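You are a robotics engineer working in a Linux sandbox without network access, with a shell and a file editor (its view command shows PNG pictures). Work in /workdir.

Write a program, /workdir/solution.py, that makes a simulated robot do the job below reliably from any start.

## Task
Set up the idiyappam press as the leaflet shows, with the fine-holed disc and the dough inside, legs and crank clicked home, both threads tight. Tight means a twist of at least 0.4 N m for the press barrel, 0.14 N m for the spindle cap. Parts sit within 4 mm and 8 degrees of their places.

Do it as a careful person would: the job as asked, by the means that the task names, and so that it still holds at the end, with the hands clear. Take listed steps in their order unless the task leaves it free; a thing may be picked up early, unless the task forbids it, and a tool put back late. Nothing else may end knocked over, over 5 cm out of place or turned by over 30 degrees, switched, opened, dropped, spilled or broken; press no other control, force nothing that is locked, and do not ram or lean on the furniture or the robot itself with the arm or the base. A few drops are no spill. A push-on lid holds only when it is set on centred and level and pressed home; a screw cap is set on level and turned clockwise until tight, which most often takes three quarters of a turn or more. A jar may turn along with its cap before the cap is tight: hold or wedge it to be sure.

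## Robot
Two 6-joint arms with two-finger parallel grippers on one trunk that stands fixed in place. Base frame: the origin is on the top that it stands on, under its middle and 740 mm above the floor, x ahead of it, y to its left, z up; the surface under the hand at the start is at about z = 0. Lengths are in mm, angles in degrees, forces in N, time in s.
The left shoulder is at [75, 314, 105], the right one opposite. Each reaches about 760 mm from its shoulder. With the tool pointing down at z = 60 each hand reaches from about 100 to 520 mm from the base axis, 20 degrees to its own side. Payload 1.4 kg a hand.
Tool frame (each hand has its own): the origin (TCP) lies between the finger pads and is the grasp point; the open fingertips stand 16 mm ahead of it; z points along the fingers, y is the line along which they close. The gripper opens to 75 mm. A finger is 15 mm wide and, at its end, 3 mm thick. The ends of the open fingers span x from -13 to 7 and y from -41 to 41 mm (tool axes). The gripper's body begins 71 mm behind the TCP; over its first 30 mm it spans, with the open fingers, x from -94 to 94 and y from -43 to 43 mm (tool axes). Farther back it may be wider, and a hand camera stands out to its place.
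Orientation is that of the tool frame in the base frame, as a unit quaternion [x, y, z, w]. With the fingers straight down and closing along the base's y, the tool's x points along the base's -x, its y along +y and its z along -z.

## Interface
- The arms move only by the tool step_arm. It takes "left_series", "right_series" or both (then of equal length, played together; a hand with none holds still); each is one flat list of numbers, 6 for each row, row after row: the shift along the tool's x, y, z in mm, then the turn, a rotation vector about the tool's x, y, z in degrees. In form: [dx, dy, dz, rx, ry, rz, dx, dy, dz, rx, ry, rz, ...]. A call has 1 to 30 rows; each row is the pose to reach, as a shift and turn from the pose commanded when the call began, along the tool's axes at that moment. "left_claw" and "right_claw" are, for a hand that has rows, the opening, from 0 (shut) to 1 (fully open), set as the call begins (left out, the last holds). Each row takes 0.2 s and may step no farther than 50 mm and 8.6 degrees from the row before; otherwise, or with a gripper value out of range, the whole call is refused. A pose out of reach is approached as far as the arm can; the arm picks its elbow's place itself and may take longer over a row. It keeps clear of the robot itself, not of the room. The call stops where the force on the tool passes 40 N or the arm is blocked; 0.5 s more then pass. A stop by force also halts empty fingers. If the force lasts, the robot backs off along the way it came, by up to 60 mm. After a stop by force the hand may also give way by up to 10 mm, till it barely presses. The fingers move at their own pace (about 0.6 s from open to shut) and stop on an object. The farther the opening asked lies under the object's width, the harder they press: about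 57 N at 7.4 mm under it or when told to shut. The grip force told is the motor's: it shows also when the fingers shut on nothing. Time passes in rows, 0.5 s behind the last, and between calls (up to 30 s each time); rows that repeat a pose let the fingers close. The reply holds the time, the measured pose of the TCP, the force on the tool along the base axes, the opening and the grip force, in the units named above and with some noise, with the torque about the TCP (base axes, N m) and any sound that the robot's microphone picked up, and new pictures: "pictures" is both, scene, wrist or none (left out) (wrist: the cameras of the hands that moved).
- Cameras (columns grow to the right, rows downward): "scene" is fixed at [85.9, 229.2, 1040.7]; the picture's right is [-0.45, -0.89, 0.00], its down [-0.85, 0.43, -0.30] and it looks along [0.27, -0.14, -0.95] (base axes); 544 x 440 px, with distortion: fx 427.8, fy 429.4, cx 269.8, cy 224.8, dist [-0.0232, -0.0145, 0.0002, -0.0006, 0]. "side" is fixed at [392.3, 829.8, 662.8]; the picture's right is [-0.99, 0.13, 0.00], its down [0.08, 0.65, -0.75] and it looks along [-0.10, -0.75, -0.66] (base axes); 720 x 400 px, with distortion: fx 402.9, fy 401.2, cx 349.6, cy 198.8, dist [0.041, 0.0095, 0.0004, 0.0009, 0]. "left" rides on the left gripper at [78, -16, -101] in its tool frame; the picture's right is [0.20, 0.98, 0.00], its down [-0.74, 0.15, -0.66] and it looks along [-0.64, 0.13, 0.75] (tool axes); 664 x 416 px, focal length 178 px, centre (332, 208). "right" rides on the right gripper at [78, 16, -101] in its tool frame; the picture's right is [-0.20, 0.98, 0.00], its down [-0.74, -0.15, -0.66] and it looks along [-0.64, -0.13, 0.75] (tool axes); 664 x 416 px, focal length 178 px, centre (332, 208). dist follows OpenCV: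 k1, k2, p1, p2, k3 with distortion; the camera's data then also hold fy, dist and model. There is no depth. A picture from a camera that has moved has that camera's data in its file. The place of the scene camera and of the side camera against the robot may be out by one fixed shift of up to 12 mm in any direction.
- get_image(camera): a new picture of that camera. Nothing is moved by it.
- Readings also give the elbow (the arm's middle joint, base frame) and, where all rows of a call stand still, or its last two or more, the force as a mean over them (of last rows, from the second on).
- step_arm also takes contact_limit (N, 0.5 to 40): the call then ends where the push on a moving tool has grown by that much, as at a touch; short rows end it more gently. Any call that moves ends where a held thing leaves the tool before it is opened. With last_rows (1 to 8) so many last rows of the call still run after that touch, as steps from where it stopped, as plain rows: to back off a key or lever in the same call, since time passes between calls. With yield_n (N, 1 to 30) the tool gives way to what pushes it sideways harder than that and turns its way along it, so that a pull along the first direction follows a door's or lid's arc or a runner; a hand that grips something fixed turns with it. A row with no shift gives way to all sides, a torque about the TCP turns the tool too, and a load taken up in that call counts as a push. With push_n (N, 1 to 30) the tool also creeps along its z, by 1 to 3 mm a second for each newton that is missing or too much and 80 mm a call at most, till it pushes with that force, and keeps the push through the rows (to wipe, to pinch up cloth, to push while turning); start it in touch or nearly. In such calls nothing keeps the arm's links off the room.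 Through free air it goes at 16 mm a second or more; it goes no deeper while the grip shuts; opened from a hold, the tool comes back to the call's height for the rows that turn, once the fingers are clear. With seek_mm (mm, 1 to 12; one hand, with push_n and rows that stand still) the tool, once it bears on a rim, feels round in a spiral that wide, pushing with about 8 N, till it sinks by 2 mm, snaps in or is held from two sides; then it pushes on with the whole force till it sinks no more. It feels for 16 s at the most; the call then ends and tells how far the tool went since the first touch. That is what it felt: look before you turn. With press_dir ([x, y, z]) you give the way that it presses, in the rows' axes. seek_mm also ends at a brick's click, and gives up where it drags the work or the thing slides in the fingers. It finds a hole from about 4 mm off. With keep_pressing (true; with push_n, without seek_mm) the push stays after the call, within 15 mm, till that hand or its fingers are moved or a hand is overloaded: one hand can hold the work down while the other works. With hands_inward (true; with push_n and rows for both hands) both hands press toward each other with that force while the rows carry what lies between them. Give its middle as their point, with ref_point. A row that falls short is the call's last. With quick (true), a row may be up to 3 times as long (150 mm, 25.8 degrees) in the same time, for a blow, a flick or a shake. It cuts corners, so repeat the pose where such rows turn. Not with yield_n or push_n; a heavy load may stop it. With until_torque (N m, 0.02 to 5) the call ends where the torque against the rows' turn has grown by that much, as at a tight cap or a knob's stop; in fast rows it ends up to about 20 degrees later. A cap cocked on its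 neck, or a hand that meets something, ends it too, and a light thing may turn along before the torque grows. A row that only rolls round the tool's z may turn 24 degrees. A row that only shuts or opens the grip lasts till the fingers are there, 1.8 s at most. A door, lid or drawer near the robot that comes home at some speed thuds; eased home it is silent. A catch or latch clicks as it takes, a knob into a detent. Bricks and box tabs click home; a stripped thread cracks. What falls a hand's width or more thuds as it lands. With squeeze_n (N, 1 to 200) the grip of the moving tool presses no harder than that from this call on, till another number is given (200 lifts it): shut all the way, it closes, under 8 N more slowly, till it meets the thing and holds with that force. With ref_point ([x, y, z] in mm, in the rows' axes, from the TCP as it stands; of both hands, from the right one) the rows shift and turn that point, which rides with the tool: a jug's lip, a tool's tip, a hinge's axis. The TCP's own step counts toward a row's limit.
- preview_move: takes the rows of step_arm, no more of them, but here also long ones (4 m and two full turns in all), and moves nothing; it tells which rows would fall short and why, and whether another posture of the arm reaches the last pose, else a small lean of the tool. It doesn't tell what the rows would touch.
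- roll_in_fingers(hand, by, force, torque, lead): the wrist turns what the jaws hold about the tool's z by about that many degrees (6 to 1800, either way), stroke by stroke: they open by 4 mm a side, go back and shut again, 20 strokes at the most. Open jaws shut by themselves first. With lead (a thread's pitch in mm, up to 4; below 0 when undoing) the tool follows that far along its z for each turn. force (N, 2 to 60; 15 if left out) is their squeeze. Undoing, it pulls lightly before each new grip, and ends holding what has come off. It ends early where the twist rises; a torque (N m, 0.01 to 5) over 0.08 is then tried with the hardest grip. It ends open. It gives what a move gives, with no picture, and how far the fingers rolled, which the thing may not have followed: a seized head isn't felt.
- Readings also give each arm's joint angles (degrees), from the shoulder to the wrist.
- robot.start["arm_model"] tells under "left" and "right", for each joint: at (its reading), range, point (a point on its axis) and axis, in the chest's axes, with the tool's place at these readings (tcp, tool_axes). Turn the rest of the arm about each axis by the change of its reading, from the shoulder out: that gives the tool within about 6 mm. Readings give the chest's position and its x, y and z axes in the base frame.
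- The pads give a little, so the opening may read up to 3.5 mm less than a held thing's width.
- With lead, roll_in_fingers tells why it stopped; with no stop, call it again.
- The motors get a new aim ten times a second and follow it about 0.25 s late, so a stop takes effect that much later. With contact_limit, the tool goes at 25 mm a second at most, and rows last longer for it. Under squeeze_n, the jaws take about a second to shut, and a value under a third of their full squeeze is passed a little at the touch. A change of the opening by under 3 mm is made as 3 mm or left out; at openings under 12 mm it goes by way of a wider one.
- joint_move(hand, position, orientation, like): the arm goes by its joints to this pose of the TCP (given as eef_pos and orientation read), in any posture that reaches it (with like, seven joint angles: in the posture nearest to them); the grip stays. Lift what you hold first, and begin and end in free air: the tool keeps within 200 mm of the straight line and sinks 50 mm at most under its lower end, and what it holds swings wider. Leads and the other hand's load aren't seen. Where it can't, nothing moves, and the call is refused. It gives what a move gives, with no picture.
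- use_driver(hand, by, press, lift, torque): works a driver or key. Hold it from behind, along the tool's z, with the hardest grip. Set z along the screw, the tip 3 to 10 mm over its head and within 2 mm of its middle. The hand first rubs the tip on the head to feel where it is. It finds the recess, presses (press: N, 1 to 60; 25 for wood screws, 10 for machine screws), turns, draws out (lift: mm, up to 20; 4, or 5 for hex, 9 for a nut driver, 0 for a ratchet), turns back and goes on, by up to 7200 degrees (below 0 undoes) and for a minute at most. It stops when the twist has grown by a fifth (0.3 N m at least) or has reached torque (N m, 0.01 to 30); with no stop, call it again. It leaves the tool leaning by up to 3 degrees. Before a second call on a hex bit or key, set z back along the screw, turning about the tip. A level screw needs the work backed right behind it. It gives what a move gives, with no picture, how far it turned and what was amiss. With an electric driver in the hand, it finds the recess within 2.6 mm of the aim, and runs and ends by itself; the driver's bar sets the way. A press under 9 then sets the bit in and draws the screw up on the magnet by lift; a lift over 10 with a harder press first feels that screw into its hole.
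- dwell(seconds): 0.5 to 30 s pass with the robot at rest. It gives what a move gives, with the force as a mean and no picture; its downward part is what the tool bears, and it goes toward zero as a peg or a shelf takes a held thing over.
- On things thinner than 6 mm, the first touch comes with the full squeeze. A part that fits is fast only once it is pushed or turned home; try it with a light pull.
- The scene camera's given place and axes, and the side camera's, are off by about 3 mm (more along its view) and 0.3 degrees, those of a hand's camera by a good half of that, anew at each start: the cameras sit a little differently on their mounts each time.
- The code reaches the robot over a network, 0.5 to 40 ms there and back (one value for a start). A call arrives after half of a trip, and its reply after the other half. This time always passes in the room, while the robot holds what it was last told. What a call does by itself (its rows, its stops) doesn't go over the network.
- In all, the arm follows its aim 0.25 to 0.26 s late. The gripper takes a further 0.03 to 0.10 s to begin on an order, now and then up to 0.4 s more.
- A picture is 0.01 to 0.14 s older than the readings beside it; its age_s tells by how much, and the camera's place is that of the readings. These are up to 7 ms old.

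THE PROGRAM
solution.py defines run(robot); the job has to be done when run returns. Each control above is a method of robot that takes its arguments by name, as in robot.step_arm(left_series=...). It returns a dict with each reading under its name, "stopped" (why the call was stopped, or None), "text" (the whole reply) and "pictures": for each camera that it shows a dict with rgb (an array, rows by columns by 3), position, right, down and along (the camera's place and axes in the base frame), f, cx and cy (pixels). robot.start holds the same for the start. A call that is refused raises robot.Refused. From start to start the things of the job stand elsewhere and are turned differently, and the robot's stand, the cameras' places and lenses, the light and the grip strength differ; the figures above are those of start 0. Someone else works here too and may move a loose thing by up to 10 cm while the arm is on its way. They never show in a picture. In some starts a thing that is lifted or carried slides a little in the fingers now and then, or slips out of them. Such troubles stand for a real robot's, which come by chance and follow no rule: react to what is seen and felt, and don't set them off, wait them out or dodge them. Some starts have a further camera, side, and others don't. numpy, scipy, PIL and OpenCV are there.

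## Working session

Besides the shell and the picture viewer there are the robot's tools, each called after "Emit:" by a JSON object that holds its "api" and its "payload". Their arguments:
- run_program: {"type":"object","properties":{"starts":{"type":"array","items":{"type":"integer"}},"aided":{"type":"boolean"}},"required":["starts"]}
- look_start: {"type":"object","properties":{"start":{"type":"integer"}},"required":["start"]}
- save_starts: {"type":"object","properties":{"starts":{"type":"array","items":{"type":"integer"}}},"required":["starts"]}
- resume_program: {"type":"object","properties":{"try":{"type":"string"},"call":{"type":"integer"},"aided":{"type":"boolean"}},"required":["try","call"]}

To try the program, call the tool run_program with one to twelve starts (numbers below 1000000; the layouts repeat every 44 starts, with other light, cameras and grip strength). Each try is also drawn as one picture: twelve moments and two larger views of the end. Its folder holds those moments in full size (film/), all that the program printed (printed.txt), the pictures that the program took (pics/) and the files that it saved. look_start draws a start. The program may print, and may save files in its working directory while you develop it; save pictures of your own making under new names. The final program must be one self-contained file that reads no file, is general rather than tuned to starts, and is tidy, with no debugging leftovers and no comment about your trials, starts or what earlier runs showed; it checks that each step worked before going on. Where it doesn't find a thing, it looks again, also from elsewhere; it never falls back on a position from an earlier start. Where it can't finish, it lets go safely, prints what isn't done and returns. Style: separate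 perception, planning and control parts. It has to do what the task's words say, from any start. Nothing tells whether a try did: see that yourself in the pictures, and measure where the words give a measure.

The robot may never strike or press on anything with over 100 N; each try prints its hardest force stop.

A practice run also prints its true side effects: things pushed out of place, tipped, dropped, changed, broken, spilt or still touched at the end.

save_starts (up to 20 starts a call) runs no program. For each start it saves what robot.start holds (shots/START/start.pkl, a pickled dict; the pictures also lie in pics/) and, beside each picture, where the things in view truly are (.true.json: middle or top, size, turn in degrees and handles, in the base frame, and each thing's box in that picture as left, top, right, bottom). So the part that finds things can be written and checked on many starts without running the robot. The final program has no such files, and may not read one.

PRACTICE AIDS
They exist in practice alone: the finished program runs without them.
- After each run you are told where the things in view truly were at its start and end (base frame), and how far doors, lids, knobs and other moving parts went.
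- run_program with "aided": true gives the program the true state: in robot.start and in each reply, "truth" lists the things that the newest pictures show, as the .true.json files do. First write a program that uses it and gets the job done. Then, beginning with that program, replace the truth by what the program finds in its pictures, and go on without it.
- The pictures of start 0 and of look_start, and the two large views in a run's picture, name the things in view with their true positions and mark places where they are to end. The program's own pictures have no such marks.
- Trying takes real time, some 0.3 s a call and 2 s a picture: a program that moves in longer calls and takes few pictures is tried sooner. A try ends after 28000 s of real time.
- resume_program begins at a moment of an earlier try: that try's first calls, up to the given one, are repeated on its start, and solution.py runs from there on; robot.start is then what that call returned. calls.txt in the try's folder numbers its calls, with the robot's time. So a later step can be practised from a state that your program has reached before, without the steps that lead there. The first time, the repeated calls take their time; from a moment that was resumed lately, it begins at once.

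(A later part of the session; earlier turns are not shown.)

View /workdir/tmp/a.png

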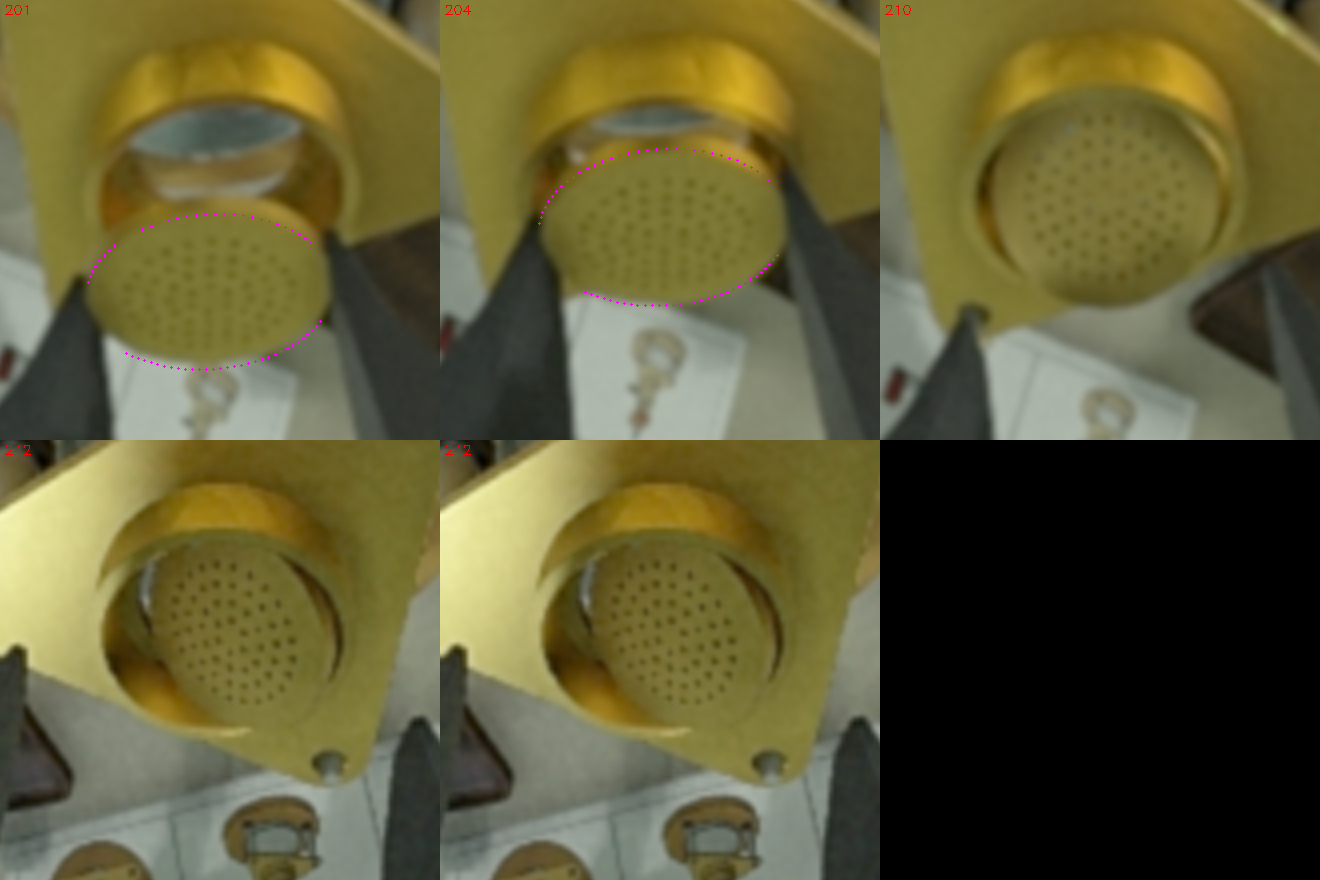

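```bash
cd /workdir && ls && wc -l src/* && cat src/s80_job.py
```

```text
__pycache__
dev
pics
runs
shots
solution.py
src
start0
tmp
tools
    21 src/s00_head.py
   150 src/s10_geom.py
   321 src/s20_models.py
   328 src/s30_vision.py
   180 src/s40_search.py
   326 src/s50_bench.py
   384 src/s60_plan.py
   262 src/s70_control.py
   351 src/s80_job.py
  2323 total
# ======================================================================================
# The job
# ======================================================================================

ATTEMPTS = 8               # at one step
MOST_TURN = 1700.0         # of a thread before it counts as not taking
HOPS = [np.zeros(3)] * 2 + [polar(1.5, angle) for angle in (0, 180, 90, 270)]    # aims round a goal


class Job:
    """Builds the press step by step, and checks each step."""

    def __init__(self, robot):
        self.body = Body(robot)
        self.arms = []                     # those that have room to work
        self.leaflet, self.bench = None, None
        self.out = None                    # the arm that is away from its rest
        self.tight = set()                 # the kinds of parts that have been screwed tight
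        self.setbacks = collections.Counter()

    # ---- getting about ----

    def space(self, arm):
        return Space.around(self.bench, arm.held) if self.bench else Space.before(self.leaflet)

    def travel(self, arm, tool, gap=None):
        """Takes a hand through free air to a pose; the other one makes way first."""
        if self.out not in (None, arm):
            self.park()
        self.out = arm
        if arm.adrift:
            arm.anchor()
        arm.trim = np.zeros(6)
        hulls = hand_hulls(arm, max(arm.gap, gap or 0))
        if arm.held:
            hulls += Thing(arm.held.kind, arm.grip).hulls()
        corners = route(arm, self.space(arm), hulls, arm.aim, arm.aim_for(tool))
        arm.follow(corners, 28 if arm.held else 45, rest=2, gap=gap)

    def park(self):
        if self.out:
            self.travel(self.out, rest_pose(self.out))
            self.out = None

    # ---- looking over the table ----

    def look_round(self, arm, bench, count):
        views = []
        for tool in survey_poses(arm, self.space(arm), bench.frame, count):
            self.travel(arm, tool, Arm.OPENING)
            views.append(arm.view())
        self.park()
        return views

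    def clear_the_view(self):
        """Learns from the leaflet where the wall is, and takes the arms that have room to their rest."""
        scene = self.body.scene()
        scene.rig.learn_table([scene], grid(((100, -400), (400, 400)), 20.0))
        places = grid(((250, -450), (700, 450)), 8.0)
        self.leaflet = find_leaflet([scene], places, range(-60, 61, 3))[1]
        self.arms = [arm for arm in self.body.arms if has_room(arm, self.leaflet)]
        for arm in self.arms:
            if arm.adrift:
                arm.aim = arm.motors(shifted(arm.tool, 15 * UP))
            self.travel(arm, rest_pose(arm))
            self.out = None

    def survey(self):
        """Finds the things, and by them the errors of the cameras and the arms."""
        self.clear_the_view()
        scene = self.body.scene()
        bench, views = Bench(scene, self.leaflet), []
        for arm in self.arms:
            taken = self.look_round(arm, bench, 20 // len(self.arms) + self.setbacks.total())
            bench.calibrate(arm.rig, taken, scene)
            views += taken
        rigs = [scene.rig] + [arm.rig for arm in self.arms]
        bench.find_trays_again([scene, *views])
        bench.adjust([scene, *views], (4, 3, 2), rigs)
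        bench.find_kit(views)
        bench.adjust([scene, *views], (3, 2, 1.5), rigs)
        bench.choose_disc(views)
        bench.note_stands()
        bench.find_leaflet_again([scene, *views])
        self.bench = bench

    def look_again(self, count):
        views = [view for arm in self.arms
                 for view in self.look_round(arm, self.bench, count // len(self.arms))]
        self.bench.take_stock(views, self.body.scene())

    # ---- taking a part ----

    def take(self, grasp, part):
        """Comes down on a part, looking twice on the way, grips it and lifts it free."""
        arm, how = grasp.arm, grasp.how
        lift = lift_of(self.bench, part)
        self.travel(arm, grasp.on(part, lift), how.opening)
        view = arm.view()
        self.bench.sight_part(view, part)
        self.bench.sight_neighbours(view, part)
        for height in np.linspace(lift, 10, 1 + round((lift - 10) / 12))[1:]:
            arm.approach(grasp.on(part, height))
        self.bench.sight_part(arm.view(), part)
        arm.approach(grasp.on(part, 5))
        if settled := arm.settle(grasp.on(part)):
            arm.set_fingers(0, how.squeeze)
        if not (settled and arm.grips(how.width)):
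            self.bench.misses.append(grasp.on(part))
            raise Setback(f"the fingers miss the {part.kind}")
        arm.hold(part, how)
        arm.rise(lift)
        arm.check_grip(part.kind, how.width)

    @staticmethod
    def sight_grip(arm, view, doubt=False):
        """Refits the part in the fingers; tells whether it shows there."""
        masks, view.own_hulls = view.own_hulls, gripper_hulls(arm.gap + 2)
        quality, grip = sight_held(view, arm.held.kind, arm.taken, doubt)
        view.own_hulls = masks
        if shows := quality > GLIMPSED + 0.03:
            arm.grip = grip
        arm.held.pose = view.tool @ arm.grip
        return shows

    def put_down(self, arm, end):
        """Brings the held part over a pose, lowers it till it touches, and lets go."""
        def tool(height):
            return shifted(end, height * UP) @ inverse(arm.grip)

        part, lift = arm.held, lift_of(self.bench, Thing(arm.held.kind, end))
        self.travel(arm, tool(lift))
        view = arm.view()
        self.sight_grip(arm, view)
        self.bench.sight(view, self.bench.trays, np.zeros(6), [part])
        for height in (*np.arange(lift - 5, 6, -5), 3, 0, -2):
            arm.approach(tool(height), arm.grip[:3, 3])
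            if arm.foot_height() > end[2, 3] + height + 3.5:
                break
        part.pose = end
        arm.let_go(arm.how.parting)
        arm.rise(lift)

    # ---- setting it in ----

    def aim_in(self, arm, yaw, height):
        """The tool's pose that has the held part upright over its goal, its foot at a height."""
        goal = self.bench.goal(arm.held.kind)
        if arm.held.kind == "bracket":
            yaw += wrap(yaw_of(goal) - yaw, 120)
        return upright((*goal[:2, 3], height), yaw) @ inverse(arm.grip)

    def sight_both(self, arm, doubt):
        """Refits the held part and the press in one picture."""
        arm.check_grip(arm.held.kind, arm.how.width)
        view = arm.view()
        if not self.sight_grip(arm, view, doubt):
            raise Setback(f"the {arm.held.kind} does not show in the fingers")
        self.bench.sight_press(view, [arm.held])

    def set_in(self, arm, yaw):
        """Brings the held part into its place, lets go, and checks that it is there."""
        part, how = arm.held, HANDLING[arm.held.kind]
        top, tool = how.entry + ABOVE_ENTRY, functools.partial(self.aim_in, arm, yaw)
        for attempt, hop in enumerate(HOPS):
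            self.travel(arm, tool(top))
            self.body.heard = ""
            self.sight_both(arm, attempt % 2)
            for height in (10, 5):
                arm.approach(shifted(tool(how.entry + height), hop), arm.grip[:3, 3])
            self.sight_both(arm, attempt % 2)
            if self.lower(arm, lambda height: shifted(tool(height), hop)):
                if part.kind not in CLICKING or self.click(arm, tool(how.home), how.push):
                    break
            arm.rise(top - arm.foot_height())
        else:
            raise Setback(f"the {part.kind} does not go in")
        part.pose = arm.tool @ arm.grip
        self.bench.seat(part)
        arm.let_go(how.parting)
        arm.rise(max(top - how.let_go, 25))
        self.bench.confirm(arm.view(), part)

    @staticmethod
    def lower(arm, tool):
        """Lowers the held part into the press, pushing where it catches; tells whether it went in."""
        how = HANDLING[arm.held.kind]
        start = how.entry + 5
        for height in np.linspace(start, how.let_go, 1 + int(np.ceil((start - how.let_go) / 6)))[1:]:
            if arm.foot_height() > height + 1.5 or height == how.let_go:
                arm.approach(tool(height), arm.grip[:3, 3])
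            level = arm.foot_height()
            for force in range(3, min(how.push, 12) + 1, 3):
                if arm.foot_height() > max(height + 3, level - 2.5):
                    arm.press([tool(level - 2)], force, rest=2)
            if arm.foot_height() > max(height + 5.5, level - 2.5):
                return level < how.inside
        if how.let_go == how.home or arm.held.kind in THREADS:
            arm.press([tool(how.let_go)], min(how.push, 6), rest=2)
        return arm.foot_height() < how.inside

    def click(self, arm, tool, usual):
        """Pushes harder and harder; tells whether the held part was heard to snap home."""
        with contextlib.suppress(Stopped):
            for force in (10, *np.arange(usual - 6, usual + 7, 3)):
                if "snap" not in self.body.heard and arm.force[2] < 33:
                    arm.press([tool], force, rest=2)
        return "snap" in self.body.heard

    def look_inside(self, kind):
        """Looks whether a part that is nowhere else has fallen into its place in the press."""
        how, part = HANDLING[kind], Thing(kind, self.bench.goal(kind))
        above = Thing(kind, shifted(part.pose, (how.entry + ABOVE_ENTRY - how.home) * UP))
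        grasp = plan_regrip(self.arms, self.bench, above, 0.0)
        self.travel(grasp.arm, grasp.tool(above.place), Arm.OPENING)
        view = grasp.arm.view()
        self.bench.sight_press(view)
        return self.bench.find_inside(view, kind)

    def fit_part(self, kind):
        """Fetches the next part of a kind from wherever it is, and sets it in."""
        parts = [thing for thing in self.bench.loose if thing.kind == kind]
        if self.bench.missing(kind) and (kind == "leg" or not parts) and self.look_inside(kind):
            return
        if not parts:
            raise Setback(f"the {kind} is not to be found")
        part = min(parts, key=lambda thing: (not self.bench.on_board(thing), thing.place[0]))
        if part.fallen:
            self.relay(part, *plan_righting(self.arms, self.bench, part))
        elif plan := plan_transfer(self.arms, self.bench, part, self.bench.goal(kind)):
            grasp, turn = plan
            self.take(grasp, part)
            self.set_in(grasp.arm, yaw_of(part.pose) + turn)
        else:
            self.relay(part, *plan_relay(self.arms, self.bench, part))

    def relay(self, part, grasp, end):
        """Takes up an awkward part; unless it can go straight in, it is put down to be taken anew."""
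        self.take(grasp, part)
        if self.bench.on_board(end):
            self.set_in(grasp.arm, yaw_of(end.pose))
        else:
            self.put_down(grasp.arm, end.pose)
            raise Setback(f"the {part.kind} had to be put down and must be taken anew")

    # ---- screwing ----

    def screw(self, kind):
        """Turns a part clockwise, stroke by stroke, till the twist tells that it is tight."""
        part, how, thread = self.bench.fitted(kind)[0], HANDLING[kind], THREADS[kind]
        grasp = plan_regrip(self.arms, self.bench, part, thread.push, STROKE)
        arm, gauge, turned = grasp.arm, TwistGauge(thread.twist), 0.0
        self.travel(arm, grasp.tool(part.place + 25 * UP), how.opening)
        self.bench.sight_press(arm.view())
        arm.approach(grasp.tool(part.place + 12 * UP))
        while turned < MOST_TURN:
            for height in (4, 1, 0):
                arm.approach(grasp.tool(part.place + height * UP))
            arm.set_fingers(0)
            arm.check_grip(kind, how.width)
            start = heading_of(arm.tool)
            angle = self.stroke(grasp, part, gauge, turned)
            centre = apply(arm.tool, TIP)
            arm.let_go(how.opening)
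            made = wrap(start - heading_of(arm.tool))
            turned += made
            height = max(how.let_go - PITCH * turned / 360, how.home)
            part.pose = upright((*part.place[:2], height), yaw_of(part.pose) - made)
            if gauge.tight:
                break
            arm.go([grasp.tool(part.place + 6 * UP, -back) for back in np.linspace(angle, 0, 7)])
        else:
            raise Setback(f"the {kind} does not get tight")
        self.tight.add(kind)
        arm.rise(25)
        self.bench.sight_screwed(arm.view(), part, centre)

    @staticmethod
    def stroke(grasp, part, gauge, turned):
        """Turns the gripped part by one stroke, more slowly toward the thread's end; gives the angle."""
        arm, angle = grasp.arm, 0.0
        while angle < STROKE + 10 * gauge.binding and not gauge.tight:
            step = 2.0 if gauge.binding else 8.0 if turned + angle > 850 else 24.0
            push = THREADS[part.kind].push if gauge.binding else 4.5
            foot = np.r_[part.place[:2], apply(arm.tool, TIP)[2] - grasp.how.height]
            tools = [grasp.tool(foot, -ahead) for ahead in np.arange(angle + step, angle, -8)[::-1]]
            arm.press(tools, push, 24.0, rest=2)
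            gauge.read(arm.torque[2])
            angle += step
        return angle

    # ---- the order of things ----

    def remaining(self):
        """The steps that are still to do, each as its name and its action."""
        if self.bench is None:
            yield "look over the table", self.survey
        for kind in HOSTS:
            names = ["leg 1", "leg 2", "leg 3"] if kind == "leg" else [f"the {kind}"]
            for name in names[len(self.bench.fitted(kind)) if self.bench else 0:]:
                yield f"set in {name}", functools.partial(self.fit_part, kind)
            if kind in THREADS and kind not in self.tight:
                yield f"screw the {kind} tight", functools.partial(self.screw, kind)

    def withdraw(self):
        """Puts back what the working hand still holds, and takes the hand out of the way."""
        arm = self.out
        if arm and arm.held and arm.held in self.bench.loose and arm.gap > 0.4:
            arm.held.pose = arm.tool @ arm.grip
            arm.rise(lift_of(self.bench, arm.held))
            self.put_down(arm, arm.source)
        elif arm:
            arm.held = None
            if arm.shut:
                arm.let_go(arm.gap + 15)
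            arm.rise(HOVER)
        self.park()

    def work(self):
        """Goes through the steps; after a setback it takes stock of the table before it goes on."""
        upset = False
        while step := next(self.remaining(), None):
            name, action = step
            try:
                if upset:
                    self.withdraw()
                    if self.bench:
                        self.look_again(10 + 2 * (self.setbacks[name] % 4))
                else:
                    action()
                upset = False
            except (Setback, np.linalg.LinAlgError) as setback:
                print(f"Setback ({name}): {setback}")
                upset = True
                self.setbacks[name] += 1
                if self.setbacks[name] == ATTEMPTS:
                    return
        self.park()


def run(robot):
    job = Job(robot)
    try:
        job.work()
    except Exception as error:
        print(f"Broken off: {error!r}")
    for _ in range(3):
        with contextlib.suppress(Setback):
            job.withdraw()
    undone = [name for name, _ in job.remaining()]
    print("Not done: " + ", ".join(undone) if undone else "The press is set up.")
```

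```bash
cd /workdir && cat src/s70_control.py
```

```text
# ======================================================================================
# Control
# ======================================================================================

class Stopped(Setback):
    """A move was refused, or ended before its last row."""


class Arm:
    """One arm: the aim given to its motors, their readings, and the true pose of its tool."""

    OPENING = 75.0
    STIFFNESS = np.radians([80.0, 80.0, 80.0, 10.0, 10.0, 10.0])    # N m for each degree of lag
    FRICTION = np.array([0.24, 0.31, 0.43, 0.34, 0.3, 0.25])        # degrees of lag lost to friction
    LOADED = np.array([0.0, 0.05, 0.0, 0.0, 0.0, 0.0])              # and more for each N m borne
    ELBOW_STEP = 4.0                                                # degrees in a row, at the most
    STRETCHED = -40.0                                               # elbow angle that settles slowly

    def __init__(self, body, name):
        self.body, self.name = body, name
        self.sign = 1 if name == "right" else -1
        self.kinematics = Kinematics((60, -300 * self.sign, 105))
        start = body.robot.start
        self.read(start)
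        self.aim = self.joints.copy()
        self.rig = Rig(inverse(self.kinematics.tool(self.joints)) @ camera_pose(start["pictures"][name]),
                       self.kinematics)
        self.held, self.grip = None, None      # the part in the fingers, and its pose in the tool's frame
        self.taken = None                      # that pose as it was at first
        self.how, self.source = None, None     # its handling, and the pose that it was taken from
        self.adrift = True                     # whether the robot's aim may differ from the one kept here
        self.shut, self.squeeze = False, 200.0
        self.trim = np.zeros(6)                # joint errors that the last picture showed
        self.learnt = np.zeros((2, 6))         # further lag met in each way of each joint

    @property
    def load(self):
        return HANDLING[self.held.kind].mass if self.held else 0.0

    def read(self, reply):
        """Takes in a reply; the joint angles are sharpened by the reading of the tool's pose."""
        def value(key):
            return np.array(reply[f"{self.name}_{key}"], float)

        angles = value("joint angles")[[0, 1, 3, 4, 5, 6]] - (0, 0, 90, 0, 90, 0)
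        angles *= (self.sign, 1, 1, 1, self.sign, self.sign)
        tool = self.kinematics.tool(angles)
        miss = np.r_[value("eef_pos") - tool[:3, 3],
                     rotvec(Rotation.from_quat(value("orientation")).as_matrix() @ tool[:3, :3].T)]
        weight = np.repeat([0.4, 0.8], 3)
        rows = self.kinematics.jacobian(angles, tool[:3, 3]) * weight[:, None]
        self.joints = angles + np.linalg.solve(rows.T @ rows + np.eye(6), rows.T @ (miss * weight))
        self.gap = float(value("finger_gap"))
        self.force, self.torque = value("contact_force"), value("torque")

    def drag(self):
        """The way in which each motor pulls its link, from -1 to 1."""
        return np.tanh((self.aim - self.joints - self.lead(self.joints)) / 0.1)

    def links(self):
        """Joint angles as the links stand, before the rig's constant errors."""
        return self.joints + self.rig.bend(self.joints, self.drag(), self.load)

    @property
    def tool(self):
        return self.rig.chain(self.links() + self.trim)[2]

    def foot_height(self):
        """How high the foot of the held part is."""
        return (self.tool @ self.grip)[2, 3]

    def motors(self, tool):
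        """Motor angles that bring the tool to a true pose."""
        q = self.kinematics.joints(inverse(self.rig.foot()) @ tool) - self.rig.errors[:6] - self.trim
        return q - self.rig.bend(q, 0.0, self.load)

    def rows(self, aims):
        back = inverse(self.kinematics.tool(self.aim))
        steps = [back @ self.kinematics.tool(q) for q in aims]
        return [float(x) for step in steps for x in (*step[:3, 3], *rotvec(step))]

    def play(self, aims, gap=None, **options):
        """Sends the motors through a list of aims."""
        if gap is not None:
            self.shut = gap == 0
            options[f"{self.name}_claw"] = float(np.clip(gap / self.OPENING, 0, 1))
        aims = np.clip(aims, self.kinematics.LOW + 0.5, self.kinematics.HIGH - 0.5)
        for first in range(0, len(aims), 30):
            part = aims[first:first + 30]
            options[f"{self.name}_series"] = self.rows(part)
            reply = self.body.call("step_arm", **options)
            self.aim = part[-1]
            if "left the tool" in (reply["stopped"] or ""):
                self.held = None
            if reply["stopped"] or "out of reach" in reply["text"]:
                self.aim, self.adrift = self.joints.copy(), True
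                raise Stopped(reply["stopped"] or "a pose was out of reach")

    def set_fingers(self, gap, squeeze=200.0):
        options = {"squeeze_n": squeeze} if squeeze != self.squeeze else {}
        self.squeeze = squeeze
        self.play([self.aim] * (9 if squeeze < 60 else 5), gap, **options)

    def anchor(self):
        """In free air, makes the robot's aim and the one kept here the same."""
        tool = self.kinematics.tool(self.aim)
        self.body.call("joint_move", hand=self.name, position=tool[:3, 3].tolist(),
                       orientation=Rotation.from_matrix(tool[:3, :3]).as_quat().tolist())
        self.adrift = False

    def between(self, start, end, speed):
        """Aims from one to another, straight in the joints, no farther apart than speed (mm)."""
        tools = [self.kinematics.tool(start + (end - start) * share) for share in np.linspace(0, 1, 9)]
        steps = [inverse(a) @ b for a, b in zip(tools, tools[1:])]
        count = 8 * max(max(norm(step[:3, 3]) / speed, norm(rotvec(step)) / min(speed / 4, 7.5))
                        for step in steps)
        count = int(np.ceil(max(count, abs(end - start)[2] / self.ELBOW_STEP, 1)))
        return [start + (end - start) * (i + 1) / count for i in range(count)]

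    def follow(self, corners, speed=35.0, rest=1, **options):
        """Moves through a list of motor angles."""
        aims = [self.aim]
        for corner in corners:
            aims += self.between(aims[-1], corner, speed)
        self.play(aims[1:] + aims[-1:] * rest, **options)

    def lead(self, q, point=(0, 0, 0), force=(0, 0, 0), torque=(0, 0, 0)):
        """By how much the aim must lead the motors to bear the load and to exert a wrench."""
        points, axes, tool = self.rig.chain(q)
        weight = self.kinematics.gravity(q, self.load) - self.kinematics.gravity(q)
        push = np.cross(axes, apply(tool, point) - points) @ force / 1000
        return (push + axes @ torque - weight) / self.STIFFNESS

    def aim_for(self, tool, *wrench):
        q = self.motors(within_reach(self, tool))
        return q + self.lead(q, *wrench)

    def go(self, tools, speed=35.0, **options):
        """Moves through a list of true poses."""
        self.follow([self.aim_for(tool) for tool in tools], speed, **options)

    def approach(self, tool, point=TIP, speed=10.0, **options):
        """A short move to a true pose that allows for friction; a point of the tool is exact.

        The wrist joints jerk when they start, so small errors of theirs are left to the arm.
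        """
        change = self.motors(within_reach(self, tool, point)) - self.motors(self.tool)
        spot = apply(self.kinematics.tool(self.joints), point)
        jacobian = self.kinematics.jacobian(self.joints, spot)[:3]
        left = change[3:] * (abs(change[3:]) < 0.6)
        change += np.r_[np.linalg.solve(jacobian[:, :3], jacobian[:, 3:] @ left), -left]
        moving = np.r_[norm(jacobian.T[:3]) * abs(change[:3]) > 0.3, change[3:] != 0]
        way = np.sign(change)
        goal = self.joints + change + self.rig.PLAY * (way - self.drag())
        side = (way > 0).astype(int), np.arange(6)
        friction = self.FRICTION + self.LOADED * abs(self.kinematics.gravity(goal, self.load))
        aim = goal + self.lead(goal) + way * friction + self.learnt[side]
        self.follow([np.where(moving, aim, self.aim)], speed, **options)
        if abs(goal - self.joints)[moving].max(initial=0) < 1.0:
            self.learnt[side] = (self.learnt[side] + 0.3 * moving * (goal - self.joints)).clip(-0.5, 0.5)

    def settle(self, tool):
        """Approaches a pose till the tip is there or a little lower; tells whether it came near."""
        for _ in range(6):
            self.approach(tool)
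            miss = apply(self.tool, TIP) - apply(tool, TIP)
            if norm(miss[:2]) < 2 and -3.5 < miss[2] < 1.5:
                break
        return norm(miss[:2]) < 5 and miss[2] < 3.5

    def press(self, tools, force, speed=12.0, **options):
        """Moves through true poses with a lead that presses down at the tip."""
        self.follow([self.aim_for(tool, TIP, -force * UP) for tool in tools], speed, **options)

    def rise(self, height):
        lifts = np.linspace(0, height, 2 + int(height / 15))[1:]
        self.go([shifted(self.tool, lift * UP) for lift in lifts], 15.0)

    def grips(self, width):
        return abs(self.gap - width) <= min(5.0, 0.8 * width)

    def check_grip(self, kind, width):
        if not self.grips(width):
            raise Setback(f"the fingers do not hold the {kind}")

    def hold(self, part, how):
        """Notes how a part sits between the fingers that have shut on it, and lined it up."""
        if not part.shape.period and not part.fallen:
            part.pose = part.pose @ upright((0, 0, 0), heading_of(self.tool) - yaw_of(part.pose))
        grip = inverse(self.tool) @ part.pose
        if not how.offset:
            centre, axis = apply(grip, how.height * UP), grip[:3, 2]
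            grip = turn_about(centre, np.degrees(np.cross(axis, axis * (1, 0, 1)))) @ grip
            grip[1, 3] -= centre[1]
        self.held, self.how, self.grip, self.taken, self.source = part, how, grip, grip, part.pose

    def let_go(self, gap):
        """Opens the fingers; if they come up against something, they are drawn up out of it first."""
        self.press([self.tool], 0.0)
        self.held = None
        self.set_fingers(gap, self.squeeze)
        if self.gap < min(gap, self.OPENING) - 5:
            self.set_fingers(max(self.gap - 3, 0), self.squeeze)
            self.rise(8)
            self.set_fingers(gap, self.squeeze)

    def view(self):
        """A new picture of the hand's camera; fitting it goes on to correct the arm's trim."""
        if self.joints[2] < self.STRETCHED:
            self.play([self.aim] * 4)
        view = View(self.body.picture(self.name), self.rig, self.links(), gripper_hulls(self.gap, grown=2))
        view.jitter = self.trim = self.trim.copy()
        view.update()
        return view


class TwistGauge:
    """Tells from an arm's torque readings (N m) how hard a thread resists."""

    def __init__(self, limit):
        self.limit, self.twist, self.passes = limit, 0.0, 0
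        self.free = [0.12]                     # readings while the thread ran freely: the joints' friction

    def read(self, torque):
        self.twist = torque - np.median(self.free)
        self.passes += 3 if self.twist > 1.2 * self.limit else self.twist > self.limit
        if not self.binding:
            self.free.append(torque)

    @property
    def binding(self):
        return self.twist > 0.13

    @property
    def tight(self):
        """Whether the twist has passed its limit three times, or once by far."""
        return self.passes >= 3


class Body:
    """The robot: both arms, the scene camera and the microphone."""

    def __init__(self, robot):
        self.robot, self.heard = robot, ""
        self.arms = [Arm(self, name) for name in ("left", "right")]
        self.scene_rig = Rig(camera_pose(robot.start["pictures"]["scene"]))

    def call(self, control, **arguments):
        try:
            reply = getattr(self.robot, control)(**arguments)
        except self.robot.Refused as refusal:
            raise Stopped(f"the robot refused a move: {refusal}") from None
        for arm in self.arms:
            arm.read(reply)
        self.heard += str(reply.get("heard") or "")
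        return reply

    def picture(self, camera):
        return self.robot.get_image(camera=camera)["pictures"][camera]

    def scene(self):
        return View(self.picture("scene"), self.scene_rig)
```

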